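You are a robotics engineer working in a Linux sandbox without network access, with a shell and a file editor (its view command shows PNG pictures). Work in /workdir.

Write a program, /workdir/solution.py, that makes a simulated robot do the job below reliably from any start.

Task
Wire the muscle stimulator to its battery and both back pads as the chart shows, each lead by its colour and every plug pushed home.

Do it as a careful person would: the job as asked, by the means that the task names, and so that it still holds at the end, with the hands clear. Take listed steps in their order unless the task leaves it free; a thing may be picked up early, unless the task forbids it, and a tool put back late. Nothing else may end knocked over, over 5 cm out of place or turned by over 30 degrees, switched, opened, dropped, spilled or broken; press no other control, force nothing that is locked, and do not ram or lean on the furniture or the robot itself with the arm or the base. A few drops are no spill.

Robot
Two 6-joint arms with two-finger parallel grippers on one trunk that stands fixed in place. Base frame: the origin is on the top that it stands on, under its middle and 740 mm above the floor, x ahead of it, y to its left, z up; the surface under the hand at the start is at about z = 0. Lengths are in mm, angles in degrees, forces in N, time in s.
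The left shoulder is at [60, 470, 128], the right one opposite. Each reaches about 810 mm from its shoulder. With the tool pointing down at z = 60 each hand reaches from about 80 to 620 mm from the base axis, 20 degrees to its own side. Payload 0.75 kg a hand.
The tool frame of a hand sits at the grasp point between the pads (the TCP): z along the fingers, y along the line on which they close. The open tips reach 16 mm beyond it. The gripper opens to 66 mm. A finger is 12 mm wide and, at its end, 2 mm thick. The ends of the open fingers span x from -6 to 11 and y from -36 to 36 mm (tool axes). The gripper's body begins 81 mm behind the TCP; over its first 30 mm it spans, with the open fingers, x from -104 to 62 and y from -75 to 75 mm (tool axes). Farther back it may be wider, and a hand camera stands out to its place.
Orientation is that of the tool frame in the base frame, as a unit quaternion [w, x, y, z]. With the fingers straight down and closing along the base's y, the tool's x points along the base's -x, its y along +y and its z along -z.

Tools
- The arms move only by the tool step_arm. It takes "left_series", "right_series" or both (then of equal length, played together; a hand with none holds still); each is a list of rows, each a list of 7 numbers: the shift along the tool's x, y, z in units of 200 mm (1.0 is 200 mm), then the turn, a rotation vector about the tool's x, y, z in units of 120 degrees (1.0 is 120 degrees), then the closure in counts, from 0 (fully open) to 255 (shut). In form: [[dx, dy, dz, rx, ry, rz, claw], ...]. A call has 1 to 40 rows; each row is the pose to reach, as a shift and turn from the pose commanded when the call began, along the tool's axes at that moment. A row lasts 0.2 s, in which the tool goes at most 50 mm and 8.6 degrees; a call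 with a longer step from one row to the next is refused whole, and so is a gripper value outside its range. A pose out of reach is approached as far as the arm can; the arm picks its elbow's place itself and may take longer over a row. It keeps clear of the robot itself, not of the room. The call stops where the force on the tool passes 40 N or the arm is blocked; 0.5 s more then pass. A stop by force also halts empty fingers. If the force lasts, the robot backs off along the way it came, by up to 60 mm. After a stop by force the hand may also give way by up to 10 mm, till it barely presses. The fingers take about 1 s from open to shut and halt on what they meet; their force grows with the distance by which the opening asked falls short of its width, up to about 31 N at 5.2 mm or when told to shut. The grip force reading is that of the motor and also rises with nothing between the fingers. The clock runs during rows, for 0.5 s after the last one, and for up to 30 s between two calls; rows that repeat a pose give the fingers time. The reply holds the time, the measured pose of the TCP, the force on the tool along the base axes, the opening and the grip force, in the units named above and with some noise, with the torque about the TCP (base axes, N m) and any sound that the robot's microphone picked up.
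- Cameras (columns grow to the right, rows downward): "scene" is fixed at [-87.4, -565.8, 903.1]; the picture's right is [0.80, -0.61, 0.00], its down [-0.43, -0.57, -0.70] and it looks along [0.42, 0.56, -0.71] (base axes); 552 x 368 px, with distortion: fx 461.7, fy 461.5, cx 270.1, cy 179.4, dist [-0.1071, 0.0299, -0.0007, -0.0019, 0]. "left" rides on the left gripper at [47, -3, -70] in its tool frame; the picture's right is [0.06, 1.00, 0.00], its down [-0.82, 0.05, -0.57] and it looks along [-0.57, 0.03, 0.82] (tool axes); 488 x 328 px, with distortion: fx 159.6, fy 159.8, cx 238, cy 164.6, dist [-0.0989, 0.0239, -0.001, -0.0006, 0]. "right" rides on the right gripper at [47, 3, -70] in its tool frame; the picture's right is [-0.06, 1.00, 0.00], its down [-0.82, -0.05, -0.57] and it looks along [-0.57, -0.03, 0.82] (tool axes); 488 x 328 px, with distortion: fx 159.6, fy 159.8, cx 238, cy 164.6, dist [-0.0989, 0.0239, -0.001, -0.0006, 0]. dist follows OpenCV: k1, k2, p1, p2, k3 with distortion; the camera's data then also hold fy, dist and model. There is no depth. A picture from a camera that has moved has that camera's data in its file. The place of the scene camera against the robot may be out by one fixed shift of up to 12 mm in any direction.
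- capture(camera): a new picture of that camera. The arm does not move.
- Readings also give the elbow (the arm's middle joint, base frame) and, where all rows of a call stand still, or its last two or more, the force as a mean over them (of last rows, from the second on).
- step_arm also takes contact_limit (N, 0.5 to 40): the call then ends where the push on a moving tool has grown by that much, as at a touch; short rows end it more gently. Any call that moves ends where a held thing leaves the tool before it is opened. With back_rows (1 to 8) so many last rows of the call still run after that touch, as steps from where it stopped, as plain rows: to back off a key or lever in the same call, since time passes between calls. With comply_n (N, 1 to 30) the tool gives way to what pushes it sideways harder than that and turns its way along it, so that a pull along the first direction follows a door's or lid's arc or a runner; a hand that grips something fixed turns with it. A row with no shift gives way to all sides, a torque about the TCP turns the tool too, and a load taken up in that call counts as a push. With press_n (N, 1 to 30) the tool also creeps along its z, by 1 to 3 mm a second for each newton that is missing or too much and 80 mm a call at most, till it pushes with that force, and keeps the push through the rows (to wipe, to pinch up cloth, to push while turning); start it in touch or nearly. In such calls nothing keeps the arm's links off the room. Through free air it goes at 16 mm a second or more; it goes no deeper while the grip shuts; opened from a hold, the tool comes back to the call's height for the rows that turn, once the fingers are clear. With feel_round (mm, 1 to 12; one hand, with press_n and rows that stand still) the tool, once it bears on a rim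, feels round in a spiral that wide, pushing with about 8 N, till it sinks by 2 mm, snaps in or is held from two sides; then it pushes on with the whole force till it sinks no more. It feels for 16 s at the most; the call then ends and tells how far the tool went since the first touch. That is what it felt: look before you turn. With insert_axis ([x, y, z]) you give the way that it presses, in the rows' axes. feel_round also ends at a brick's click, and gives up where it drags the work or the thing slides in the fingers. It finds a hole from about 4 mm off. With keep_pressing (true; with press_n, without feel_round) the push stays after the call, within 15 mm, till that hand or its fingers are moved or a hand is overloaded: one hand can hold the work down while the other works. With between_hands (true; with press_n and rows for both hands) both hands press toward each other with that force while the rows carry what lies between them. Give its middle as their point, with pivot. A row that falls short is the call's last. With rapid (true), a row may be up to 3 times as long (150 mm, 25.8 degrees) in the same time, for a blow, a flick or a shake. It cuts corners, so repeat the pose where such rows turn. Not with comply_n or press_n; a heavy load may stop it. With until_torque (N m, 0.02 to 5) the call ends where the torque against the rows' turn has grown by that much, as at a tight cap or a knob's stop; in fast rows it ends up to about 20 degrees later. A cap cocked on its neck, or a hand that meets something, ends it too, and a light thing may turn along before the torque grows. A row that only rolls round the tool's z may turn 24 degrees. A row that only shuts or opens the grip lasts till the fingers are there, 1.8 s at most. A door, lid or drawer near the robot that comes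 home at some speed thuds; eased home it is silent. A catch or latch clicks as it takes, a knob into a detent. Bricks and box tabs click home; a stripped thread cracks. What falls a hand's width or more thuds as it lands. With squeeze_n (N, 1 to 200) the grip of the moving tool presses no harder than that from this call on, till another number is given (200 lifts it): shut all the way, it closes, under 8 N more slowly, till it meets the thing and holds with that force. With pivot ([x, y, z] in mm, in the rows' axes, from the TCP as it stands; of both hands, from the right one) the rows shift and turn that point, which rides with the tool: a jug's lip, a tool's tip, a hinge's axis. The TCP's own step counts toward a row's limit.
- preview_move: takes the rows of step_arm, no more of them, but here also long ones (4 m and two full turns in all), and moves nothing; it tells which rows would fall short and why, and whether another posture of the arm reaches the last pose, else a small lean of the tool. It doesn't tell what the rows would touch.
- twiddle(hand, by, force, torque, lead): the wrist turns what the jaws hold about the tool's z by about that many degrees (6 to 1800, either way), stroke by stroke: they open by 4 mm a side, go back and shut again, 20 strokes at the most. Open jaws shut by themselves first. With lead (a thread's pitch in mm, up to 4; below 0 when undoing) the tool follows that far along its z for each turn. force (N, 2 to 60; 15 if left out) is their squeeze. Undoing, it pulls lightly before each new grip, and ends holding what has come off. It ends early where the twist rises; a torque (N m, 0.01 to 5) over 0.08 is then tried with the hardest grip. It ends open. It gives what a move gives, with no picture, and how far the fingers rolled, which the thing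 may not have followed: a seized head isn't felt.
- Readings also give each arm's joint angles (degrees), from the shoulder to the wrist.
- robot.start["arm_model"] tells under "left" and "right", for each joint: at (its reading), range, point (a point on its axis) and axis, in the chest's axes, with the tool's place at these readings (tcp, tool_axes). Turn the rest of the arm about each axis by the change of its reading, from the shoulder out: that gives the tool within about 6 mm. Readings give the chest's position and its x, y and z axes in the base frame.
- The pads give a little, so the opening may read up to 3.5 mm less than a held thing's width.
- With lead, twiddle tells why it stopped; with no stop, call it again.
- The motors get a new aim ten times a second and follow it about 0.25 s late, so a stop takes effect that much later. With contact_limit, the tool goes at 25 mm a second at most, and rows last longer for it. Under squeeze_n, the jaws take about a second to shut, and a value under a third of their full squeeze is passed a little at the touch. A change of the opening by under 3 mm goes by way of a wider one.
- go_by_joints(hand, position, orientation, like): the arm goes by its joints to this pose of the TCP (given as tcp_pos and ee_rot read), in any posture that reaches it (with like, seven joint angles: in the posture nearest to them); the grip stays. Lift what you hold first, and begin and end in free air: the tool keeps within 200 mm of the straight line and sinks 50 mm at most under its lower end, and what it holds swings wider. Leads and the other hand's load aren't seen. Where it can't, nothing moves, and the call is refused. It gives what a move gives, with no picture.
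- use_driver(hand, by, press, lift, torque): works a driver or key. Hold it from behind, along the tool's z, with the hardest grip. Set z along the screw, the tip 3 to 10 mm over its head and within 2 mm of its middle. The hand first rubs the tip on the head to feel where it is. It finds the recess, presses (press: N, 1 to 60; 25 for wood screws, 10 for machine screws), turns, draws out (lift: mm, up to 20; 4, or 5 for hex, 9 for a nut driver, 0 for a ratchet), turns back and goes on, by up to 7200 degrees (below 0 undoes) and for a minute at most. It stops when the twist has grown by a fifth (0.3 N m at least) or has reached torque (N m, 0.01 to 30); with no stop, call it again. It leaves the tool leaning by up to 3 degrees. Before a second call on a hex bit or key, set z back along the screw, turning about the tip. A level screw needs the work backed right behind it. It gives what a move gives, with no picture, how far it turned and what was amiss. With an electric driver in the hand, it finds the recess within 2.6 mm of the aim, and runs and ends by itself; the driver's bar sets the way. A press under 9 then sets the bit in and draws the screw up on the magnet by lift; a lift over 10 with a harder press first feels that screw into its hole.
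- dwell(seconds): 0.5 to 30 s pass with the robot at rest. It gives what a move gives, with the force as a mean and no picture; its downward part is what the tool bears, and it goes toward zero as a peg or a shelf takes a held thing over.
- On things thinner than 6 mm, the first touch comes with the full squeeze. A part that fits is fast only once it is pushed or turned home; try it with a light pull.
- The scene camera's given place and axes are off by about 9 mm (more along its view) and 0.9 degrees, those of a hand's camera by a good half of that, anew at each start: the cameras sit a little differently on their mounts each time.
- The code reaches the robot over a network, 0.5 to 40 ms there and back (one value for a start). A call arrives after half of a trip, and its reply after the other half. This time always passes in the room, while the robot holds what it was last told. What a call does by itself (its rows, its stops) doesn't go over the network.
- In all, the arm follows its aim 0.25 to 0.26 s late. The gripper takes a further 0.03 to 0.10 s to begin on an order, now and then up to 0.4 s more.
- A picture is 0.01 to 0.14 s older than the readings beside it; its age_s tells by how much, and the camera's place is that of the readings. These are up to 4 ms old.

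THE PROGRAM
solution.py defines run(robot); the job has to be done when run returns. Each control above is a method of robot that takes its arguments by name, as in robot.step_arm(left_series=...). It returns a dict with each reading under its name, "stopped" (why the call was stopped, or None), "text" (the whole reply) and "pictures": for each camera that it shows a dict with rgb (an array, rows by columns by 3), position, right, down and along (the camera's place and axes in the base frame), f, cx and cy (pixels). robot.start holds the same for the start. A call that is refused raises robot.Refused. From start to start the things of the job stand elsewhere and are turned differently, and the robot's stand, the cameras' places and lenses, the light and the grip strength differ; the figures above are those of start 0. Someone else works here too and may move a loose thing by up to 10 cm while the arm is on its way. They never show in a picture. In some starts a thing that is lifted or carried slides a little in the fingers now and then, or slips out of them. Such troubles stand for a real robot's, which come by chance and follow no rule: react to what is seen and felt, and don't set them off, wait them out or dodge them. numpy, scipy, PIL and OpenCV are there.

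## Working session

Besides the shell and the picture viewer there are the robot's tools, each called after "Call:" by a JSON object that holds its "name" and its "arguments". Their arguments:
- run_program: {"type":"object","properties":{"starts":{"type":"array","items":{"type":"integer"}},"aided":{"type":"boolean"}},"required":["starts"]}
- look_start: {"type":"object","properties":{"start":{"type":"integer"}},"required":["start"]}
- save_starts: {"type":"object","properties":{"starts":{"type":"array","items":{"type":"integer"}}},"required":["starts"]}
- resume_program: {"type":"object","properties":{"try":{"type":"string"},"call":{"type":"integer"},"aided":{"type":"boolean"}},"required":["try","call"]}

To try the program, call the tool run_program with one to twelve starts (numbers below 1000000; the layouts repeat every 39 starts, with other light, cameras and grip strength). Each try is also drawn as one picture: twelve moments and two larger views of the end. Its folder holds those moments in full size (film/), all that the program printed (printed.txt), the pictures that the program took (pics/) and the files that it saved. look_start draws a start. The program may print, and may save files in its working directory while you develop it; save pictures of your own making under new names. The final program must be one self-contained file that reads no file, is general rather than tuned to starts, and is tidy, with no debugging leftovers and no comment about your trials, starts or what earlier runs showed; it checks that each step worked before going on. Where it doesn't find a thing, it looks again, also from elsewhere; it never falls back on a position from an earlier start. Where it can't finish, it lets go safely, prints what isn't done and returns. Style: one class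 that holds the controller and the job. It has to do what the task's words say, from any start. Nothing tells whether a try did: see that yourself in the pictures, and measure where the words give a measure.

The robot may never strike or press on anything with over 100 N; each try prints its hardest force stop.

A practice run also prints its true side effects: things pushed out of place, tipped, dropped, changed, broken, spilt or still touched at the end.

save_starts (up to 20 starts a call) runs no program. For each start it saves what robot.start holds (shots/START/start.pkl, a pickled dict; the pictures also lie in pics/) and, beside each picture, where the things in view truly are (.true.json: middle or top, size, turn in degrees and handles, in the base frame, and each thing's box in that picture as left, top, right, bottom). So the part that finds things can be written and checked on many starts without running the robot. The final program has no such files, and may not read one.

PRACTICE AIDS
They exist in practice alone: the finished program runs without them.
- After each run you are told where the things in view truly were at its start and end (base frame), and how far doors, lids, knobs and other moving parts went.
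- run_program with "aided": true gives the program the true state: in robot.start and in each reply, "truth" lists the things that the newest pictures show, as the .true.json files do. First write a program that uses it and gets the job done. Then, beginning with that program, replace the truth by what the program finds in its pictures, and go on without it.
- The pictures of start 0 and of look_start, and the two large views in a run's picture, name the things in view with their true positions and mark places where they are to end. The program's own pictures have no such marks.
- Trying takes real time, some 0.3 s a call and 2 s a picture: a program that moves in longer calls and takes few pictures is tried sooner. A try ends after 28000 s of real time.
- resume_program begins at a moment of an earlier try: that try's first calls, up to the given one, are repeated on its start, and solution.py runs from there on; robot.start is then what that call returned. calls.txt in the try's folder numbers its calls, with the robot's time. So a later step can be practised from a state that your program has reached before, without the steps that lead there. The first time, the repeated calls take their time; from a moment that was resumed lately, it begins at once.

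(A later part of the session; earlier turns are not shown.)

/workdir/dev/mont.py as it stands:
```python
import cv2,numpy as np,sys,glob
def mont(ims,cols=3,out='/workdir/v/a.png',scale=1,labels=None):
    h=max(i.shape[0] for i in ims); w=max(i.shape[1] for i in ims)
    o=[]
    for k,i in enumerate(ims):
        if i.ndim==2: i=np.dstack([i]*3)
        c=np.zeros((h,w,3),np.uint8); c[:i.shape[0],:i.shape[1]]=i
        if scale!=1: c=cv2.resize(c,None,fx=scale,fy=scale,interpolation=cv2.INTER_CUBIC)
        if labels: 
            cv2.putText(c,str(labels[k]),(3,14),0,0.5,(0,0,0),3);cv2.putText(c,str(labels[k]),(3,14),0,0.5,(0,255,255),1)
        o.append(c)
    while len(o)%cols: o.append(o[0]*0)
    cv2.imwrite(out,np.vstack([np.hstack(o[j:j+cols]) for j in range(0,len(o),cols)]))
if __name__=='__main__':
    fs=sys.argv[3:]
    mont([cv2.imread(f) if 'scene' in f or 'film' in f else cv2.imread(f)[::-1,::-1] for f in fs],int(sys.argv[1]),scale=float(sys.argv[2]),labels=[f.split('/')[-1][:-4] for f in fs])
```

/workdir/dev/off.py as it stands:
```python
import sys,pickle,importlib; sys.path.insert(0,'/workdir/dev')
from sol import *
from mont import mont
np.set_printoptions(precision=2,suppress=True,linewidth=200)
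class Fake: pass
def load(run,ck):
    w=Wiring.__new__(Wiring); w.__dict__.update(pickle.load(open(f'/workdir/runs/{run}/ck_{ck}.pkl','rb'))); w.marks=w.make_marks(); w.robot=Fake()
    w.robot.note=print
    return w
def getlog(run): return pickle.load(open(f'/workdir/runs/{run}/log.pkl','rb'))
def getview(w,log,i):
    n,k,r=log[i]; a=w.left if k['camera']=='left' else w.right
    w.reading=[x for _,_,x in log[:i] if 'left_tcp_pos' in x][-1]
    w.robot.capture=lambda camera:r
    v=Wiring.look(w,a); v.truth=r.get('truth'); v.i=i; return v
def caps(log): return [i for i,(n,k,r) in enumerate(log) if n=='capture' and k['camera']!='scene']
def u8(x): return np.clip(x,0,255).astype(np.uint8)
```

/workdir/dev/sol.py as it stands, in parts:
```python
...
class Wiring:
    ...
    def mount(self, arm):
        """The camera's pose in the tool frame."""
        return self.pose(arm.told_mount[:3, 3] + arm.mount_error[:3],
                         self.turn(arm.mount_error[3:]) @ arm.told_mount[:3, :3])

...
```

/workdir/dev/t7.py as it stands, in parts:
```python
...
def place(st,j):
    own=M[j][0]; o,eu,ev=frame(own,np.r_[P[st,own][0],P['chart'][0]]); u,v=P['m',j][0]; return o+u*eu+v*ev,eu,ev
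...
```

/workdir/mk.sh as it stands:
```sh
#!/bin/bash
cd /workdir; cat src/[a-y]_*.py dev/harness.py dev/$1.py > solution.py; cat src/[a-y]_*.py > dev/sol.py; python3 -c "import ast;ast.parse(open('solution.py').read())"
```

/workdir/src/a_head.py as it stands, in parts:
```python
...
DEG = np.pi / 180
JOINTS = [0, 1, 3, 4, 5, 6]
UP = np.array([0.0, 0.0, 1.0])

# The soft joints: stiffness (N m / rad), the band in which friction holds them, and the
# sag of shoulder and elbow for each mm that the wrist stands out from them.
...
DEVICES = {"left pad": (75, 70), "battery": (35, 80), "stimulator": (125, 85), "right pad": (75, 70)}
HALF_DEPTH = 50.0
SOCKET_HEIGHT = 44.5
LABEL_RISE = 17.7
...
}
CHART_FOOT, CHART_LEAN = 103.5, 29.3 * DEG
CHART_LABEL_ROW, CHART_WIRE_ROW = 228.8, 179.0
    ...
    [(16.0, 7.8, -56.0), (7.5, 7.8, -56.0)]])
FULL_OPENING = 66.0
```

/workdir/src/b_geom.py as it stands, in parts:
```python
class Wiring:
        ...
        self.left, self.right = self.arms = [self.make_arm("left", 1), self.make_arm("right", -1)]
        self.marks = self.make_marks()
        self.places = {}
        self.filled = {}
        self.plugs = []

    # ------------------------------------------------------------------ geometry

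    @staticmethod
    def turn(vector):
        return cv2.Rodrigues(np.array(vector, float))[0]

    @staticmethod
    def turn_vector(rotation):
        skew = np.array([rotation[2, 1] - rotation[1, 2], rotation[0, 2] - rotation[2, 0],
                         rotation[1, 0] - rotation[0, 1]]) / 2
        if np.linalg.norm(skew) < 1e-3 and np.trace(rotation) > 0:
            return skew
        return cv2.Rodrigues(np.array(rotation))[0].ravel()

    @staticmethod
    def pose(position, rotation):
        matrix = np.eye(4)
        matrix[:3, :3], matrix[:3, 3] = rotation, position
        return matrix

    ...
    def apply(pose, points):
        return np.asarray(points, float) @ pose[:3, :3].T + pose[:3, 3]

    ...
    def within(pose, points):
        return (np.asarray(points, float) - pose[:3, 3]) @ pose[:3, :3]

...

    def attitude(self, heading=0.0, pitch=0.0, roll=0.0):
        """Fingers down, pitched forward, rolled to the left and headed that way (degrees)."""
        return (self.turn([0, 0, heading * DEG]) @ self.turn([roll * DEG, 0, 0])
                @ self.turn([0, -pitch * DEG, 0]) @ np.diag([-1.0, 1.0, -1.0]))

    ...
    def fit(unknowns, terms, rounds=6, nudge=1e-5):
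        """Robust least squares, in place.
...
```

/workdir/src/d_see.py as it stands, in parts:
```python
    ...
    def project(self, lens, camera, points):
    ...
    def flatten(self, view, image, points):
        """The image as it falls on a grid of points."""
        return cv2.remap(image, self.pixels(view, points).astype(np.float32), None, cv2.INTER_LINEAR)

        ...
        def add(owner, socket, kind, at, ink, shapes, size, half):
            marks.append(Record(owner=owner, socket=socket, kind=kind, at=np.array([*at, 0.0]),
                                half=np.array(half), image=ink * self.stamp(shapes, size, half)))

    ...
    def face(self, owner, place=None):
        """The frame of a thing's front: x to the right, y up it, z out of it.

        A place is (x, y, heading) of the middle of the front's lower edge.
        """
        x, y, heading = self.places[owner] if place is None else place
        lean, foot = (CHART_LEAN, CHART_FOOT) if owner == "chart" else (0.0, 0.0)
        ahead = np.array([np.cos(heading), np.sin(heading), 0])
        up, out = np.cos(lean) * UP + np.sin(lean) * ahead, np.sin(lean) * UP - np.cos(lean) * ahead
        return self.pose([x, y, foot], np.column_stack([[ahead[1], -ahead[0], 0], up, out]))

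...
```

View /workdir/v/a.png

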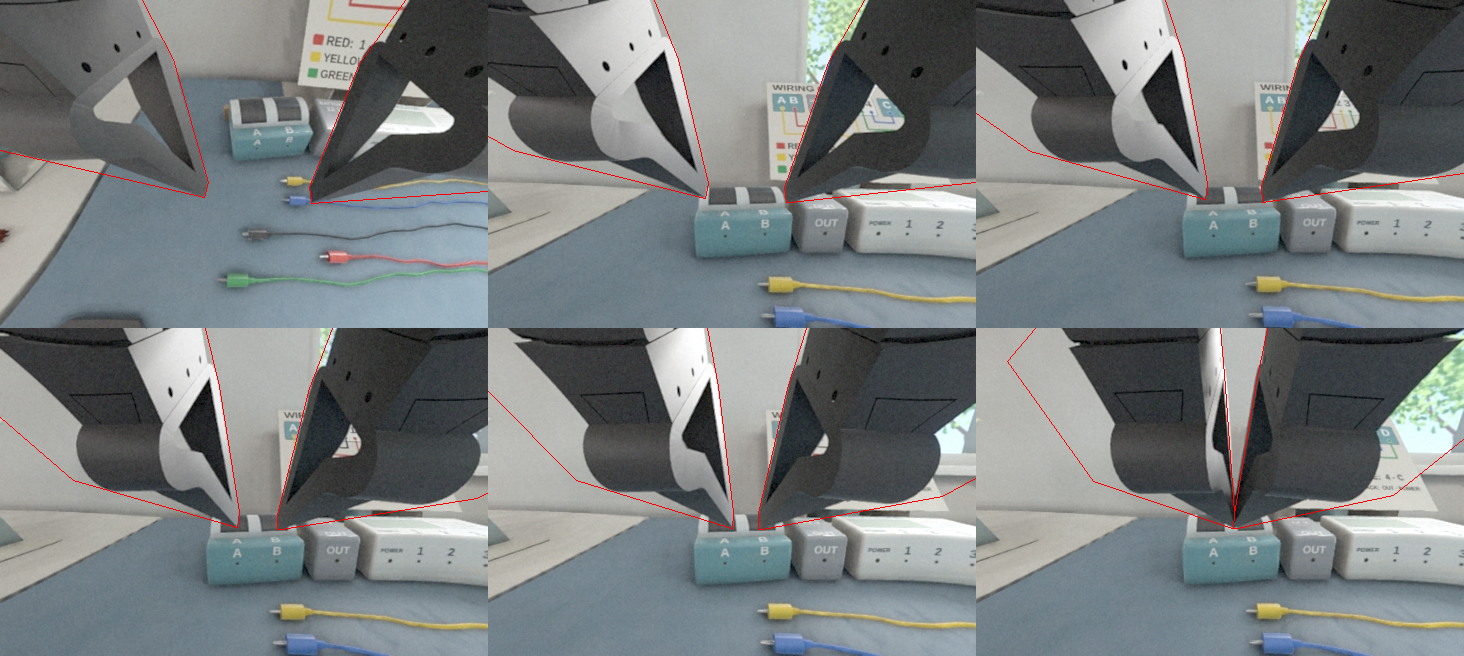

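```bash
cd /workdir; python3 - <<'E'
import re
p='src/a_head.py'; s=open(p).read()
s=s.replace("SOCKET_HEIGHT = 44.5","SOCKET_HEIGHT = 40.0").replace("103.5, 29.3","102.5, 29.3")
s=s.replace('''UP = np.array([0.0, 0.0, 1.0])
''','''UP = np.array([0.0, 0.0, 1.0])
TABLE = 3.5
''')
s=s.replace('''FULL_OPENING = 66.0
''','''FINGER_CORNERS = np.array([
    (-2, 0, 16), (8.6, 0, 16), (8.6, 2.3, 15), (-25, 6.2, -50), (-19, 7.8, -81), (19, 6, -38),
    (27, 7, -50), (19, 25, -38), (22, 31, -50), (-25, 31, -52), (20, 36, -70), (-19, 36, -81)])
FULL_OPENING = 66.0

# The leads' colours as log(red / green) and log(blue / green), taken against the table's.
TINTS = {"yellow": (0.35, -1.21), "blue": (-0.25, 0.43), "black": (0.18, -0.11),
         "red": (1.14, -0.17), "green": (-0.57, -0.66)}
# A plug's frame sits in the middle of its barrel, with x along the pin.
PLUG_RADIUS, HALF_BARREL = 8.0, 15.0
PIN_LENGTH = {**dict.fromkeys(TINTS, 12.0), "black": 8.0}
# Barrel, sleeve and the start of the cable, each as two rings of points.
PLUG_PARTS = np.array([
    [(along, radius * np.cos(angle), radius * np.sin(angle)) for along, radius in rings
     for angle in np.arange(0, 360, 15) * DEG]
    for rings in ([(15, 8), (-15, 8)], [(-11, 5.4), (-25, 3)], [(-20, 2.25), (-33, 2.25)])])
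''')
open(p,'w').write(s)
p='src/d_see.py'; s=open(p).read()
s=s.replace('else (0.0, 0.0)','else (0.0, TABLE)')
open(p,'w').write(s)
E
cat > src/e_plugs.py <<'E'

    # ------------------------------------------------------------------ seeing the plugs

    @staticmethod
    def fingers(opening):
        return (FINGER_CORNERS + [0, opening / 2, 0]) * [[[1, 1, 1]], [[1, -1, 1]]]

    def open_pixels(self, view):
        """1 where the fingers leave the view free, else 0."""
        mask = np.ones(view.grey.shape, np.uint8)
        for finger in self.project(view.arm.lens, self.mount(view.arm), self.fingers(view.width)):
            cv2.fillConvexPoly(mask, cv2.convexHull(np.int32(np.round(finger))), 0)
        return cv2.erode(mask, np.ones((5, 5), np.uint8)).astype(np.float32)

    def on_bench(self, points):
        """Whether points lie on the part of the table between the arms' bases and the devices."""
        x, y = points[..., 0], points[..., 1]
        free = (x > 50) & (x < self.places["chart"][0] - 100) & (np.hypot(x - 30, abs(y) - 470) > 110)
        for owner, (half_width, _) in DEVICES.items():
            local = self.within(self.face(owner), points)
            free &= (local[..., 2] > 4) | (abs(local[..., 0]) > half_width + 4)
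        return free

    def table_grid(self, view, height, step):
        """Points at that height round the camera, and which of them show the bench."""
        camera = self.camera(view)
        reach = 1.6 * (camera[2, 3] - height)
        x, y = np.mgrid[max(camera[0, 3] - reach, 40):min(camera[0, 3] + reach, 480):step,
                        camera[1, 3] - reach:camera[1, 3] + reach:step]
        grid = np.dstack([x, y, np.full_like(x, height)])
        near = np.hypot(x - camera[0, 3], y - camera[1, 3]) < reach
        return grid, near & self.on_bench(grid) & (self.flatten(view, view.open, grid) > 0.99)

    def read_tints(self, view):
        """Gives each pixel its share, from 0 to 1, of each lead's colour."""
        view.open = self.open_pixels(view)
        level = np.log(cv2.GaussianBlur(view.rgb, (0, 0), 0.6) + 6)
        grid, shown = self.table_grid(view, TABLE, 6.0)
        samples = self.flatten(view, level, grid)[shown] if shown.sum() > 60 else level[view.open > 0]
        view.level = level = level - np.median(samples, axis=0)
        tint = level[..., [0, 2]] - level[..., 1:2]
        view.shares = {}
        for colour, own in TINTS.items():
            size = np.hypot(*own)
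            along, across = tint @ own / size, abs(tint @ [-own[1], own[0]]) / size
            share = np.clip(1.6 * along / size - 0.3, 0, 1) * np.clip(2.5 - across / (0.04 + 0.2 * abs(along)), 0, 1)
            if colour == "black":
                share *= np.clip(-level[..., 2] / 0.3, 0, 1) * np.clip((0.6 - along) / 0.15, 0, 1)
            view.shares[colour] = share.astype(np.float32)

    def plug_pose(self, state):
        """The pose of a plug from its (x, y, z, heading, rise)."""
        return self.pose(state[:3], self.turn(UP * state[3]) @ self.turn([0, -state[4], 0]))

    def outline_depth(self, lens, camera, pose, pixels):
        """How many pixels deep each pixel lies within the outline of each part of a plug."""
        depths = []
        for part in self.project(lens, camera, self.apply(pose, PLUG_PARTS)):
            hull = part[cv2.convexHull(np.float32(part), returnPoints=False).ravel()]
            along = np.roll(hull, -1, 0) - hull
            normals = along[:, ::-1] * [-1, 1] / (np.linalg.norm(along, axis=1, keepdims=True) + 1e-9)
            depths.append((normals @ pixels.T - (hull * normals).sum(1, keepdims=True)).min(0))
        return np.array(depths)

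    def fit_outline(self, view, colour, place, guesses, spread):
        """Fits a plug's outline to a colour, from the best of these states; place(state) is its pose.

        Gives the state, and a score that is 1 for a plug that is seen whole and alone.
        """
        lens, camera, share = view.arm.lens, self.camera(view), view.shares[colour]
        scale = lens.focus[0] / max(self.within(camera, place(guesses[0])[:3, 3])[2], 30)

        def surroundings(states, margin, stride):
            corners = np.vstack([self.project(lens, camera, self.apply(place(state), PLUG_PARTS)).reshape(-1, 2)
                                 for state in states])
            low = np.clip(corners.min(0) - margin, 0, lens.size).astype(int)
            high = np.clip(corners.max(0) + margin, 0, lens.size).astype(int)
            pixels = np.mgrid[low[0]:high[0]:stride, low[1]:high[1]:stride].reshape(2, -1).T
            pixels = pixels[view.open[pixels[:, 1], pixels[:, 0]] > 0]
            return pixels, share[pixels[:, 1], pixels[:, 0]]

        def errors(state, blur):
            depth = self.outline_depth(lens, camera, place(state), pixels).max(0)
            return (look[0] * (1 + np.tanh((depth + look[1]) / blur)) / 2 - values) / 0.3

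        look, stride = np.array([1.0, 0.0]), max(int(1.5 * scale), 1)
        pixels, values = surroundings(guesses, 3, stride)
        start = np.array(min(guesses, key=lambda guess: np.square(errors(guess, 1 + scale)).sum()), float)
        state = start.copy()
        for blur, stride in ((1 + scale, stride), (1.2, 1)):
            pixels, values = surroundings([state], 3 + 2 * blur, stride)
            self.fit([(state, start, spread), (look, [1, 0], 0.3)],
                     [(lambda: errors(state, blur), [state, look])], 4)
        depths = self.outline_depth(lens, camera, place(state), pixels)
        barrel, outer = depths[0] > 1, depths.max(0)
        tail, rim = (depths[0] < -1) & (outer > 0.5), (outer < -1.5) & (outer > -4)
        if barrel.sum() < 150 * scale ** 2 or tail.sum() < 3 or rim.sum() < 20:
            return state, 0.0
        return state, 0.7 * values[barrel].mean() + 0.3 * values[tail].mean() - 1.5 * values[rim].mean()

    def find_plugs(self, view, colours):
        """The loose plugs of these colours that a picture shows on the table."""
        self.read_tints(view)
        grid, shown = self.table_grid(view, TABLE + PLUG_RADIUS, 2.0)
        pixels = self.pixels(view, grid).astype(np.float32)
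        eye = self.camera(view)[:3, 3]
        plugs = []
        for colour in colours:
            flat = cv2.remap(view.shares[colour] * view.open, pixels, None, cv2.INTER_LINEAR)
            thick = cv2.GaussianBlur(flat, (0, 0), 2.5) - 0.8 * cv2.GaussianBlur(flat, (0, 0), 12)
            peaks = shown & (thick > 0.3) & (thick == cv2.dilate(thick, np.ones((17, 17), np.uint8)))
            found = []
            for middle in grid[peaks][np.argsort(-thick[peaks])[:4]]:
                guesses = [[*(middle + along * self.ahead(heading)), heading, 0]
                           for heading in np.arange(-170, 180, 20) * DEG for along in (0, 7, -7)]
                state, score = self.fit_outline(view, colour, self.plug_pose, guesses, [10, 10, 0.5, 0.5, 0.01])
                if score > 0.3 and all(np.linalg.norm(state[:3] - other.place) > 15 for other in found):
                    found.append(Record(colour=colour, place=state[:3], heading=state[3], score=score,
                                        range=np.linalg.norm(state[:3] - eye)))
            plugs += found
        return plugs
E
python3 - <<'E'
p='/workdir/src/b_geom.py'; s=open(p).read()
s=s.replace('''    def attitude(self''','''    @staticmethod
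    def ahead(heading):
        return np.array([np.cos(heading), np.sin(heading), 0.0])

    def attitude(self''')
open(p,'w').write(s)
E
./mk.sh x2; cd dev; cat > t20.py <<'E'
from off import *
import sys,time
st=sys.argv[1]
w,views0=pickle.load(open('/workdir/v/cal%s.pkl'%st,'rb')); w.robot=Fake()
log=getlog('004_start'+st)
tr=log[0][2]['truth']; P=[]
for t in tr:
    if 'plug' in t['name']:
        col=t['name'].split()[0]; c=np.array(t['centre']); ends=[np.array(u['corners']) for u in tr if u['name']==col+' lead'][0]
        d=c-ends[np.argmin(np.linalg.norm(ends-c,axis=1))]; P.append((col,c,np.arctan2(d[1],d[0])))
rows=[];fp=[];miss=[];t0=time.time()
for v0 in views0[14::2]+views0[15::4]:
    v=getview(w,log,v0.i); v.drift=v0.drift
    f=w.find_plugs(v,TINTS); hit=set()
    for p in f:
        k=min([k for k in range(len(P)) if P[k][0]==p.colour],key=lambda k:np.linalg.norm(P[k][1]-p.place))
        e=p.place-P[k][1]
        if np.linalg.norm(e[:2])<16: rows.append((k,*e,((p.heading-P[k][2])/DEG+180)%360-180,p.score)); hit.add(k)
        else: fp.append((v.i,p.colour,p.place[:2].round().tolist(),round(float(p.score),2)))
    g,sh=w.table_grid(v,TABLE+8,4.)
    for k,(col,c,h) in enumerate(P):
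        m=np.linalg.norm(g[...,:2]-c[:2],axis=-1)<30
        if m.sum()>160 and sh[m].all() and k not in hit: miss.append((v.i,col,c[:2].tolist()))
rows=np.array(rows); print('time',(time.time()-t0)/45)
for k in range(len(P)):
    r=rows[rows[:,0]==k]
    if len(r): print(P[k][0],P[k][1],len(r),'med',np.median(r[:,1:],0),'maxdev',np.abs(r[:,1:5]-np.median(r[:,1:5],0)).max(0),'min',r[:,5].min().round(2))
print('fp',fp);print('miss',miss)
E
python3 t20.py 21 >/tmp/a & python3 t20.py 2 >/tmp/b; wait; cat /tmp/a /tmp/b; python3 t20.py 0
```

```text
time 0.407126792271932
green [202. 225.   8.] 6 med [-0.75 -5.94  3.41  0.93  0.88] maxdev [0.52 1.92 0.7  0.49] min 0.86
green [ 166. -302.    8.] 1 med [ 1.56 -4.22  3.8   0.88  0.73] maxdev [0. 0. 0. 0.] min 0.73
red [253. 227.   8.] 14 med [ 0.17 -5.73  3.63 -1.22  0.89] maxdev [0.98 1.79 1.6  2.22] min 0.82
red [ 292. -297.    8.] 9 med [-1.48  0.73  3.56  0.3   0.91] maxdev [1.63 2.43 3.35 2.92] min 0.88
black [264. 357.   8.] 12 med [ 0.56 -2.04  3.29 -2.19  0.8 ] maxdev [0.8  6.63 1.52 2.97] min 0.6
black [ 262. -165.    8.] 7 med [-0.77  0.48  3.11 -1.29  0.82] maxdev [2.46 3.34 0.52 4.56] min 0.58
blue [310. 262.   8.] 17 med [-0.64 -6.43  3.71 -1.71  0.91] maxdev [1.43 2.34 1.71 3.22] min 0.85
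blue [ 343. -265.    8.] 8 med [-2.33  1.    3.72 -0.15  0.88] maxdev [0.96 9.01 1.44 2.74] min 0.63
yellow [337. 360.   8.] 11 med [-0.92 -5.58  3.74 -0.4   0.91] maxdev [1.99 3.22 1.22 2.77] min 0.8
yellow [ 361. -168.    8.] 6 med [-0.99  2.37  3.52  0.67  0.91] maxdev [2.55 2.4  1.12 1.74] min 0.79
fp [(25, 'yellow', [349.0, 27.0], 0.41), (37, 'black', [151.0, 631.0], 0.49), (37, 'black', [301.0, 634.0], 0.46), (37, 'black', [192.0, 631.0], 0.44), (43, 'yellow', [331.0, 229.0], 0.32), (46, 'yellow', [335.0, 300.0], 0.42), (49, 'yellow', [328.0, 204.0], 0.32), (49, 'blue', [308.0, 172.0], 0.4), (49, 'blue', [307.0, 136.0], 0.51), (55, 'yellow', [327.0, 188.0], 0.34), (55, 'blue', [309.0, 183.0], 0.34), (58, 'yellow', [335.0, 284.0], 0.37), (61, 'yellow', [334.0, 281.0], 0.31), (61, 'blue', [308.0, 181.0], 0.5), (61, 'red', [256.0, 176.0], 0.3), (61, 'red', [252.0, 75.0], 0.39), (61, 'red', [255.0, 140.0], 0.42), (64, 'yellow', [351.0, 34.0], 0.37), (64, 'yellow', [339.0, 126.0], 0.34), (64, 'yellow', [347.0, 83.0], 0.35), (64, 'yellow', [335.0, 290.0], 0.34), (64, 'blue', [310.0, 196.0], 0.34), (64, 'blue', [307.0, 169.0], 0.32), (67, 'yellow', [333.0, 156.0], 0.31), (67, 'yellow', [328.0, 214.0], 0.33), (67, 'blue', [307.0, 140.0], 0.32), (67, 'blue', [307.0, 120.0], 0.33), (67, 'blue', [310.0, 195.0], 0.34), (70, 'yellow', [340.0, 110.0], 0.41), (70, 'yellow', [330.0, 168.0], 0.34), (70, 'blue', [318.0, 41.0], 0.54), (70, 'blue', [308.0, 165.0], 0.36), (70, 'blue', [308.0, 126.0], 0.35), (70, 'red', [259.0, 174.0], 0.38), (73, 'yellow', [336.0, 295.0], 0.39), (73, 'yellow', [348.0, 47.0], 0.3), (73, 'yellow', [341.0, 101.0], 0.31), (73, 'blue', [308.0, 177.0], 0.35), (73, 'blue', [306.0, 154.0], 0.39), (73, 'blue', [306.0, 106.0], 0.39), (73, 'red', [252.0, 63.0], 0.35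), (73, 'red', [267.0, -15.0], 0.5), (76, 'yellow', [354.0, -72.0], 0.33), (76, 'yellow', [351.0, 22.0], 0.36), (76, 'yellow', [350.0, 73.0], 0.34), (76, 'blue', [328.0, -24.0], 0.34), (76, 'blue', [335.0, -80.0], 0.38), (76, 'blue', [309.0, 44.0], 0.33), (79, 'yellow', [348.0, 48.0], 0.4), (79, 'yellow', [333.0, 144.0], 0.32), (79, 'blue', [306.0, 158.0], 0.36), (79, 'blue', [307.0, 99.0], 0.32), (79, 'blue', [308.0, 57.0], 0.32), (79, 'blue', [315.0, 26.0], 0.35), (82, 'yellow', [339.0, 116.0], 0.37), (82, 'yellow', [350.0, 32.0], 0.44), (82, 'blue', [309.0, 103.0], 0.39), (82, 'blue', [311.0, 42.0], 0.41), (82, 'black', [265.0, 243.0], 0.39), (82, 'red', [267.0, -13.0], 0.3), (85, 'yellow', [350.0, 24.0], 0.31), (85, 'yellow', [349.0, 57.0], 0.31), (85, 'blue', [306.0, 121.0], 0.48), (85, 'blue', [312.0, 23.0], 0.47), (85, 'blue', [309.0, 76.0], 0.36), (85, 'black', [271.0, -55.0], 0.33), (85, 'red', [256.0, 172.0], 0.31), (85, 'red', [265.0, -23.0], 0.45), (85, 'red', [253.0, 69.0], 0.34), (88, 'yellow', [352.0, 21.0], 0.35), (88, 'yellow', [353.0, -76.0], 0.36), (88, 'yellow', [347.0, 84.0], 0.33), (88, 'blue', [334.0, -74.0], 0.38), (88, 'blue', [328.0, -25.0], 0.32), (88, 'blue', [304.0, 37.0], 0.61), (91, 'yellow', [354.0, 50.0], 0.42), (91, 'yellow', [355.0, -43.0], 0.37), (91, 'yellow', [353.0, 26.0], 0.4), (91, 'blue', [337.0, -81.0], 0.39), (91, 'blue', [315.0, 21.0], 0.32), (91, 'blue', [310.0, 59.0], 0.37), (94, 'yellow', [350.0, 20.0], 0.4), (94, 'yellow', [351.0, -65.0], 0.37), (94, 'yellow', [357.0, -13.0], 0.34), (94, 'yellow', [334.0, 138.0], 0.34), (94, 'blue', [327.0, -45.0], 0.38), (94, 'blue', [308.0, 79.0], 0.39), (97, 'yellow', [350.0, 57.0], 0.35), (97, 'blue', [323.0, -53.0], 0.48), (97, 'blue', [312.0, 22.0], 0.4), (97, 'blue', [304.0, 137.0],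 0.4), (97, 'blue', [306.0, 91.0], 0.39), (97, 'red', [252.0, 209.0], 0.72), (97, 'red', [257.0, 171.0], 0.35), (97, 'red', [265.0, -27.0], 0.41), (97, 'red', [253.0, 93.0], 0.35), (100, 'yellow', [328.0, 211.0], 0.35), (100, 'blue', [307.0, 159.0], 0.39), (100, 'blue', [307.0, 134.0], 0.4), (100, 'red', [257.0, 179.0], 0.42), (103, 'blue', [310.0, 197.0], 0.41), (103, 'blue', [308.0, 161.0], 0.43), (103, 'red', [257.0, 176.0], 0.43), (106, 'blue', [310.0, 128.0], 0.48), (106, 'blue', [308.0, 87.0], 0.41), (106, 'red', [254.0, 124.0], 0.33), (109, 'blue', [310.0, 223.0], 0.35), (109, 'red', [254.0, 202.0], 0.54), (112, 'yellow', [330.0, 228.0], 0.37), (112, 'yellow', [334.0, 283.0], 0.37), (112, 'blue', [307.0, 169.0], 0.35), (112, 'blue', [306.0, 133.0], 0.4), (32, 'yellow', [351.0, 42.0], 0.37), (32, 'yellow', [355.0, 5.0], 0.34), (32, 'blue', [328.0, -48.0], 0.34), (32, 'blue', [313.0, 29.0], 0.32), (32, 'blue', [309.0, 73.0], 0.37), (38, 'yellow', [341.0, 103.0], 0.33), (38, 'yellow', [350.0, 58.0], 0.32), (38, 'blue', [308.0, 102.0], 0.41), (38, 'blue', [313.0, 27.0], 0.4), (38, 'blue', [309.0, 49.0], 0.41), (38, 'blue', [310.0, 134.0], 0.48), (38, 'red', [257.0, 168.0], 0.32), (38, 'red', [267.0, -30.0], 0.42), (38, 'red', [288.0, -115.0], 0.38), (44, 'yellow', [355.0, -95.0], 0.46), (44, 'yellow', [355.0, -53.0], 0.35), (44, 'yellow', [354.0, 1.0], 0.37), (44, 'blue', [335.0, -125.0], 0.39), (44, 'blue', [334.0, -83.0], 0.36), (44, 'blue', [328.0, -59.0], 0.36), (44, 'blue', [327.0, -27.0], 0.34), (50, 'yellow', [354.0, -65.0], 0.32), (50, 'yellow', [350.0, -99.0], 0.39), (50, 'yellow', [355.0, -22.0], 0.32), (50, 'blue', [331.0, -189.0], 0.42), (50, 'blue', [335.0, -211.0], 0.48), (50, 'blue', [333.0, -76.0], 0.41), (50, 'blue', [328.0, -58.0], 0.41), (50, 'red',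 [268.0, -36.0], 0.43), (50, 'red', [292.0, -166.0], 0.38), (50, 'red', [290.0, -129.0], 0.41), (56, 'yellow', [349.0, -101.0], 0.4), (56, 'blue', [335.0, -104.0], 0.41), (56, 'blue', [331.0, -195.0], 0.36), (56, 'red', [285.0, -98.0], 0.34), (62, 'yellow', [352.0, -108.0], 0.38), (62, 'yellow', [352.0, 15.0], 0.32), (62, 'blue', [336.0, -146.0], 0.42), (62, 'blue', [336.0, -108.0], 0.43), (62, 'blue', [332.0, -188.0], 0.45), (62, 'blue', [334.0, -74.0], 0.46), (62, 'red', [267.0, -33.0], 0.43), (62, 'red', [261.0, -7.0], 0.43), (62, 'red', [287.0, -227.0], 0.4), (68, 'blue', [333.0, -197.0], 0.34), (68, 'red', [281.0, -93.0], 0.4), (68, 'red', [293.0, -136.0], 0.36), (68, 'red', [288.0, -217.0], 0.3), (74, 'yellow', [353.0, -116.0], 0.3), (74, 'blue', [334.0, -128.0], 0.43), (74, 'blue', [332.0, -199.0], 0.4), (74, 'blue', [333.0, -167.0], 0.44), (74, 'red', [294.0, -166.0], 0.37), (74, 'red', [287.0, -209.0], 0.37), (80, 'red', [287.0, -245.0], 0.32), (86, 'black', [292.0, -486.0], 0.39), (86, 'black', [335.0, -405.0], 0.41), (86, 'red', [264.0, -31.0], 0.47), (86, 'red', [289.0, -110.0], 0.41), (86, 'red', [297.0, -153.0], 0.47), (98, 'blue', [338.0, -237.0], 0.33), (98, 'black', [283.0, -516.0], 0.61), (98, 'black', [354.0, -520.0], 0.3), (98, 'black', [263.0, -468.0], 0.32), (104, 'blue', [336.0, -157.0], 0.46), (104, 'red', [289.0, -238.0], 0.4), (104, 'red', [296.0, -181.0], 0.4), (104, 'green', [173.0, -253.0], 0.43), (110, 'red', [289.0, -274.0], 0.35)]
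miss []
time 0.23653541141086154
green [211. 307.   8.] 6 med [ 5.46 -3.88  3.34 -1.26  0.81] maxdev [0.82 1.17 0.43 0.21] min 0.7
green [ 225. -221.    8.] 6 med [ 4.11  1.97  3.39 -0.39  0.83] maxdev [0.61 0.75 0.31 0.31] min 0.82
red [243. 158.   8.] 14 med [ 4.49 -4.15  3.23  1.1   0.91] maxdev [0.55 1.99 0.69 0.47] min 0.79
red [ 232. -370.    8.] 4 med [ 4.09  2.43  3.43 -1.63  0.83] maxdev [1.06 9.35 0.29 0.95] min 0.52
black [275. 279.   8.] 16 med [ 5.04 -2.33  3.19  1.32  0.76] maxdev [4.22 2.97 1.61 3.69] min 0.43
black [ 289. -245.    8.] 8 med [ 5.18 -0.8   3.12 -0.62  0.65] maxdev [2.24 2.92 3.24 3.17] min 0.46
blue [333. 210.   8.] 13 med [ 3.73 -4.5   3.49  0.63  0.86] maxdev [1.26 4.01 1.13 2.63] min 0.74
blue [ 333. -318.    8.] 6 med [ 3.53  1.78  3.37 -1.46  0.85] maxdev [0.65 0.69 0.49 1.15] min 0.83
yellow [371. 211.   8.] 12 med [ 4.96 -5.    3.41  0.73  0.87] maxdev [1.5  1.31 0.66 3.71] min 0.68
yellow [ 388. -316.    8.] 4 med [6.03 1.08 3.5  1.7  0.84] maxdev [1.14 0.93 0.11 1.69] min 0.8
fp [(28, 'black', [284.0, 584.0], 0.59), (28, 'black', [314.0, 583.0], 0.5), (28, 'black', [349.0, 583.0], 0.49), (34, 'black', [326.0, 589.0], 0.32), (37, 'black', [250.0, 586.0], 0.54), (37, 'black', [383.0, 587.0], 0.57), (37, 'black', [295.0, 586.0], 0.47), (49, 'black', [251.0, 583.0], 0.41), (52, 'yellow', [376.0, 153.0], 0.3), (85, 'black', [370.0, 108.0], 0.34), (88, 'blue', [327.0, 90.0], 0.33), (88, 'blue', [329.0, 120.0], 0.34), (88, 'blue', [325.0, 59.0], 0.31), (91, 'blue', [325.0, 56.0], 0.3), (91, 'blue', [326.0, 89.0], 0.32), (94, 'blue', [325.0, 54.0], 0.37), (97, 'blue', [323.0, 54.0], 0.33), (100, 'yellow', [376.0, 195.0], 0.5), (100, 'yellow', [375.0, 162.0], 0.34), (109, 'black', [373.0, 165.0], 0.42), (44, 'blue', [326.0, 39.0], 0.34), (56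, 'blue', [326.0, 1.0], 0.32), (62, 'blue', [325.0, 29.0], 0.39), (62, 'blue', [328.0, -39.0], 0.33), (68, 'blue', [337.0, -121.0], 0.32), (74, 'blue', [328.0, -35.0], 0.36), (74, 'blue', [334.0, -64.0], 0.33), (74, 'blue', [326.0, 9.0], 0.38), (86, 'blue', [338.0, -112.0], 0.36), (86, 'black', [228.0, -479.0], 0.43), (86, 'black', [288.0, -478.0], 0.46), (98, 'blue', [340.0, -132.0], 0.38), (98, 'blue', [342.0, -176.0], 0.37), (98, 'black', [230.0, -503.0], 0.43), (104, 'blue', [334.0, -236.0], 0.39)]
miss []
time 0.32914045121934676
green [221. 541.   8.] 3 med [ 4.72 -7.56  3.52  0.66  0.8 ] maxdev [  0.43   0.66   0.29 178.65] min 0.49
red [281. 274.  11.] 18 med [ 1.16 -5.89  0.59 -0.69  0.89] maxdev [1.36 4.55 2.19 2.53] min 0.86
red [ 326. -229.    8.] 6 med [-5.81 -2.05  3.55 -0.93  0.86] maxdev [0.82 1.66 1.19 2.08] min 0.84
black [257. 474.   8.] 6 med [ 4.67 -3.54  2.97 -2.14  0.74] maxdev [0.39 0.89 0.25 0.72] min 0.64
black [242. -47.   8.] 5 med [-3.36 -2.28  3.12 -2.51  0.59] maxdev [  2.31   3.37   0.56 182.04] min 0.35
blue [262. 358.   8.] 14 med [ 3.26 -7.93  3.55  0.07  0.89] maxdev [0.82 4.59 1.75 1.45] min 0.75
blue [ 266. -163.    8.] 9 med [-4.83 -0.16  3.57 -0.51  0.81] maxdev [1.76 4.1  1.99 1.93] min 0.54
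yellow [325. 456.   8.] 6 med [ 3.92 -7.96  3.63 -1.22  0.92] maxdev [0.33 0.9  0.58 0.69] min 0.85
yellow [326. -72.   8.] 9 med [-3.66 -1.85  3.33 -1.03  0.84] maxdev [1.29 1.89 1.43 1.39] min 0.81
fp [(31, 'yellow', [318.0, 334.0], 0.33), (34, 'blue', [276.0, 312.0], 0.3), (40, 'blue', [287.0, 173.0], 0.32), (40, 'blue', [293.0, 128.0], 0.34), (46, 'blue', [287.0, 189.0], 0.37), (46, 'red', [250.0, 197.0], 0.45), (49, 'blue', [289.0, 131.0], 0.44), (49, 'blue', [286.0, 157.0], 0.43), (49, 'blue', [276.0, 303.0], 0.3), (49, 'red', [236.0, 165.0], 0.31), (49, 'red', [262.0, 224.0], 0.34), (52, 'yellow', [328.0, 123.0], 0.32), (55, 'blue', [293.0, 124.0], 0.42), (55, 'blue', [283.0, 227.0], 0.33), (55, 'blue', [287.0, 158.0], 0.34), (58, 'blue', [297.0, 54.0], 0.46), (58, 'blue', [283.0, 233.0], 0.4), (58, 'blue', [294.0, 117.0], 0.37), (61, 'blue', [290.0, 20.0], 0.43), (61, 'blue', [292.0, 114.0], 0.4), (61, 'red', [235.0, 160.0], 0.45), (64, 'yellow', [322.0, 18.0], 0.32), (64, 'blue', [296.0, 47.0], 0.37), (67, 'blue', [294.0, 50.0], 0.37), (67, 'blue', [281.0, 229.0], 0.4), (67, 'blue', [289.0, 120.0], 0.3), (67, 'blue', [284.0, 183.0], 0.32), (70, 'blue', [283.0, 231.0], 0.45), (70, 'blue', [289.0, 5.0], 0.43), (70, 'blue', [296.0, 53.0], 0.41), (73, 'blue', [271.0, -43.0], 0.42), (73, 'blue', [294.0, 17.0], 0.62), (73, 'blue', [281.0, 229.0], 0.38), (73, 'red', [235.0, 162.0], 0.39), (73, 'red', [233.0, 134.0], 0.39), (76, 'blue', [288.0, 85.0], 0.48), (76, 'blue', [285.0, 175.0], 0.33), (79, 'blue', [290.0, 0.0], 0.36), (79, 'blue', [278.0, -30.0], 0.39), (79, 'blue', [287.0, 143.0], 0.34), (79, 'blue', [291.0, 105.0], 0.31), (82, 'blue', [270.0, -54.0], 0.52), (82, 'blue', [283.0, 228.0], 0.44), (82, 'blue', [292.0, 19.0], 0.4), (82, 'blue', [300.0, 88.0], 0.3),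 (85, 'blue', [257.0, -78.0], 0.43), (85, 'blue', [279.0, 223.0], 0.39), (85, 'blue', [293.0, 52.0], 0.33), (85, 'red', [233.0, 151.0], 0.45), (85, 'red', [231.0, 100.0], 0.37), (88, 'blue', [292.0, 103.0], 0.37), (88, 'blue', [285.0, 29.0], 0.52), (88, 'blue', [287.0, 136.0], 0.37), (91, 'blue', [263.0, -70.0], 0.33), (91, 'blue', [293.0, 38.0], 0.3), (94, 'blue', [268.0, -55.0], 0.34), (97, 'blue', [258.0, -76.0], 0.38), (97, 'blue', [292.0, 102.0], 0.35), (97, 'blue', [286.0, 140.0], 0.35), (97, 'red', [233.0, 150.0], 0.46), (97, 'red', [302.0, -79.0], 0.44), (97, 'red', [308.0, -172.0], 0.39), (97, 'red', [232.0, 99.0], 0.43), (100, 'blue', [281.0, 225.0], 0.43), (100, 'blue', [288.0, 118.0], 0.36), (100, 'blue', [284.0, 186.0], 0.38), (100, 'red', [233.0, 152.0], 0.45), (103, 'blue', [282.0, 227.0], 0.45), (103, 'blue', [290.0, 134.0], 0.43), (103, 'red', [234.0, 148.0], 0.44), (106, 'blue', [292.0, 119.0], 0.4), (106, 'blue', [283.0, 224.0], 0.42), (106, 'red', [236.0, 164.0], 0.34), (109, 'red', [249.0, 202.0], 0.48), (112, 'blue', [292.0, 126.0], 0.4), (112, 'blue', [281.0, 227.0], 0.35), (112, 'blue', [286.0, 161.0], 0.35), (32, 'blue', [299.0, 90.0], 0.35), (32, 'blue', [279.0, -38.0], 0.42), (38, 'yellow', [327.0, 167.0], 0.36), (38, 'blue', [260.0, -72.0], 0.41), (50, 'blue', [257.0, -83.0], 0.38), (50, 'blue', [294.0, 93.0], 0.35), (50, 'blue', [293.0, 42.0], 0.34), (50, 'black', [238.0, 66.0], 0.31), (50, 'red', [302.0, -81.0], 0.34), (50, 'red', [272.0, -3.0], 0.35), (56, 'red', [305.0, -88.0], 0.33), (62, 'blue', [257.0, -91.0], 0.36), (62, 'blue', [270.0, -53.0], 0.41), (62, 'black', [266.0, -326.0], 0.43), (62, 'black', [284.0, -320.0], 0.37), (62, 'red', [307.0, -95.0], 0.33), (62, 'red', [272.0, -3.0], 0.37), (74, 'blue', [257.0, -111.0], 0.3), (74, 'black',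 [267.0, -325.0], 0.47), (74, 'red', [305.0, -90.0], 0.35), (80, 'black', [296.0, -315.0], 0.32), (86, 'blue', [258.0, -103.0], 0.38), (86, 'black', [296.0, -427.0], 0.5), (92, 'black', [279.0, -408.0], 0.34), (92, 'black', [402.0, -375.0], 0.39), (98, 'black', [313.0, -508.0], 0.35), (104, 'black', [262.0, -322.0], 0.49), (104, 'black', [194.0, -316.0], 0.47), (104, 'black', [319.0, -356.0], 0.43), (104, 'red', [311.0, -187.0], 0.41)]
miss [(85, 'black', [242.0, -47.0])]
```

```bash
cd /workdir/dev; cat > t21.py <<'E'
from off import *
ims=[]
for st,i in (('21',61),('0',85),('2',100)):
    w,views0=pickle.load(open('/workdir/v/cal%s.pkl'%st,'rb')); w.robot=Fake(); log=getlog('004_start'+st)
    v=getview(w,log,i); w.read_tints(v)
    t=v.level-v.level.mean(2,keepdims=True)
    ims+=[u8(v.rgb[...,::-1]*(110/np.median(v.rgb[:100]))),u8(128+250*t[...,::-1]),u8(255*np.dstack([v.shares['blue']+v.shares['black'],v.shares['green']+v.shares['yellow']+v.shares['black'],v.shares['red']+v.shares['yellow']+v.shares['black']]))]
mont([i[::-1,::-1] for i in ims],3,scale=1.1)
E
python3 t21.py
```

```text
(no output)
```

View /workdir/v/a.png

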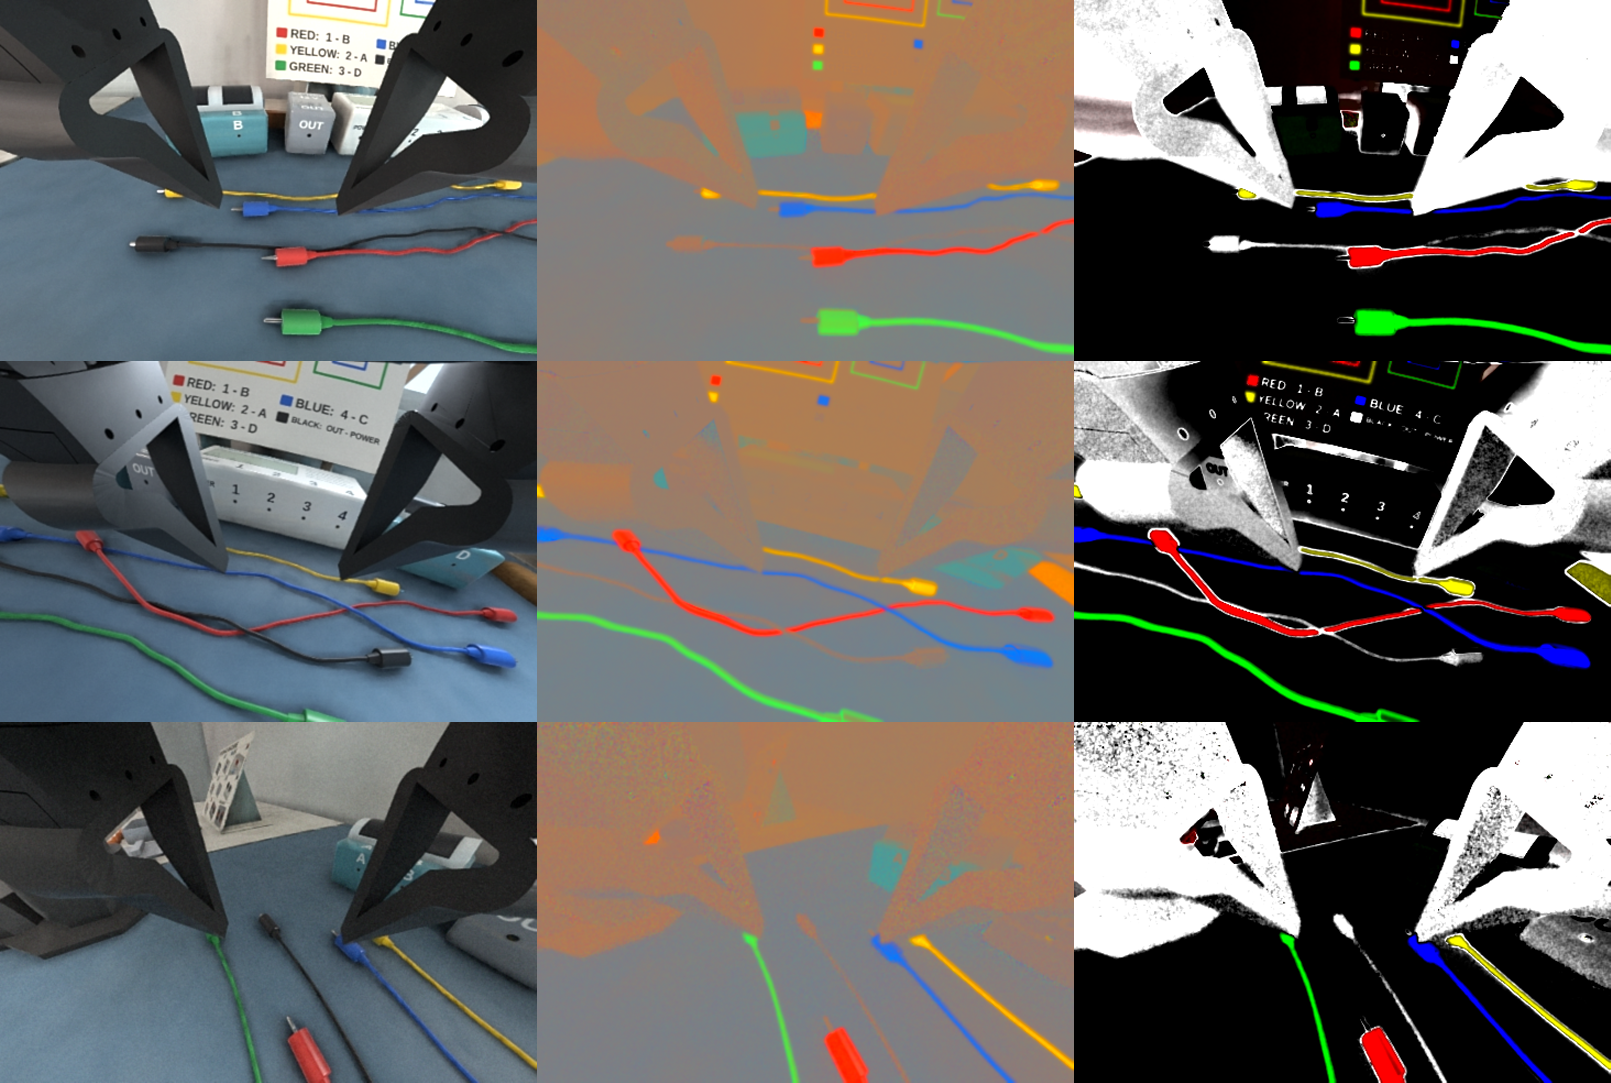

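```bash
cd /workdir/dev; cat > t22.py <<'E'
from off import *
import sol
from scipy.optimize import least_squares
def parts(L,r1,r2,l2,r3):
    return np.array([[(a,r*np.cos(t),r*np.sin(t)) for a,r in rings for t in np.arange(0,360,15)*DEG] for rings in ([(L,8),(-L,8)],[(-L+4,r1+(r1-r2)*4/l2),(-L-l2,r2)],[(-20,r3),(-40,r3)])])
base=sol.PLUG_PARTS; ims=[]; R=[]
for st in ('21','0','2'):
    w,views0=pickle.load(open('/workdir/v/cal%s.pkl'%st,'rb')); w.robot=Fake(); log=getlog('004_start'+st); n=0
    for v0 in views0[14:]:
        v=getview(w,log,v0.i); v.drift=v0.drift; sol.PLUG_PARTS=base
        if w.camera(v)[2,3]>175: continue
        for p in w.find_plugs(v,['red','green','yellow','blue']):
            if p.score>0.8 and p.range<170:
                cam=w.camera(v); st0=np.r_[p.place,p.heading,0]; c=w.pixels(v,p.place)
                px=np.mgrid[-40:41,-40:41].reshape(2,-1).T+np.int32(c)
                if px.min()<0 or px[:,0].max()>487: continue
                d=w.outline_depth(v.arm.lens,cam,w.plug_pose(st0),px).max(0); px=px[d>-5]
                if v.open[px[:,1],px[:,0]].min()<1: continue
                val=v.shares[p.colour][px[:,1],px[:,0]]
                def f(x):
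                    sol.PLUG_PARTS=parts(*x[3:8]); d=w.outline_depth(v.arm.lens,cam,w.plug_pose([x[0],x[1],12.3,x[2],0]),px).max(0)
                    return x[8]*(1+np.tanh((d+x[9])/x[10]))/2-val
                x=least_squares(f,[*p.place[:2],p.heading,15,5,3.5,10,3,1,0,1]).x; sol.PLUG_PARTS=base
                R.append((p.colour,x[3:]))
                if n<4:
                    n+=1; a,b=np.meshgrid(np.arange(-45,35,.2),np.arange(-18,18,.2)); im=u8(w.flatten(v,v.rgb,w.apply(w.plug_pose([x[0],x[1],12.3,x[2],0]),np.dstack([a,b,0*a]))))[...,::-1].copy()
                    for t in range(-40,31,10): cv2.line(im,((t+45)*5,0),((t+45)*5,25),(255,255,255))
                    ims.append(im)
for c in TINTS:
    r=[x for k,x in R if k==c]
    if r: print(c,len(r),np.mean(r,0),np.std(r,0))
mont(ims,4)
E
python3 t22.py
```

```text
yellow 5 [13.56  5.99  0.83 17.35  2.19  0.99 -0.35  1.43] [0.46 0.3  1.26 3.24 0.26 0.02 0.69 0.42]
blue 16 [13.61  5.38  1.56 15.77  2.65  0.98 -0.01  1.06] [ 0.33  2.35  1.69 11.29  0.23  0.03  0.47  0.13]
red 20 [13.59  5.74  1.55 19.13  2.38  0.98 -0.12  1.18] [ 0.41  0.45  1.4  14.06  0.24  0.02  0.37  0.22]
green 1 [13.35  6.65 -0.   20.48  2.44  1.   -0.41  1.17] [0. 0. 0. 0. 0. 0. 0. 0.]
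```

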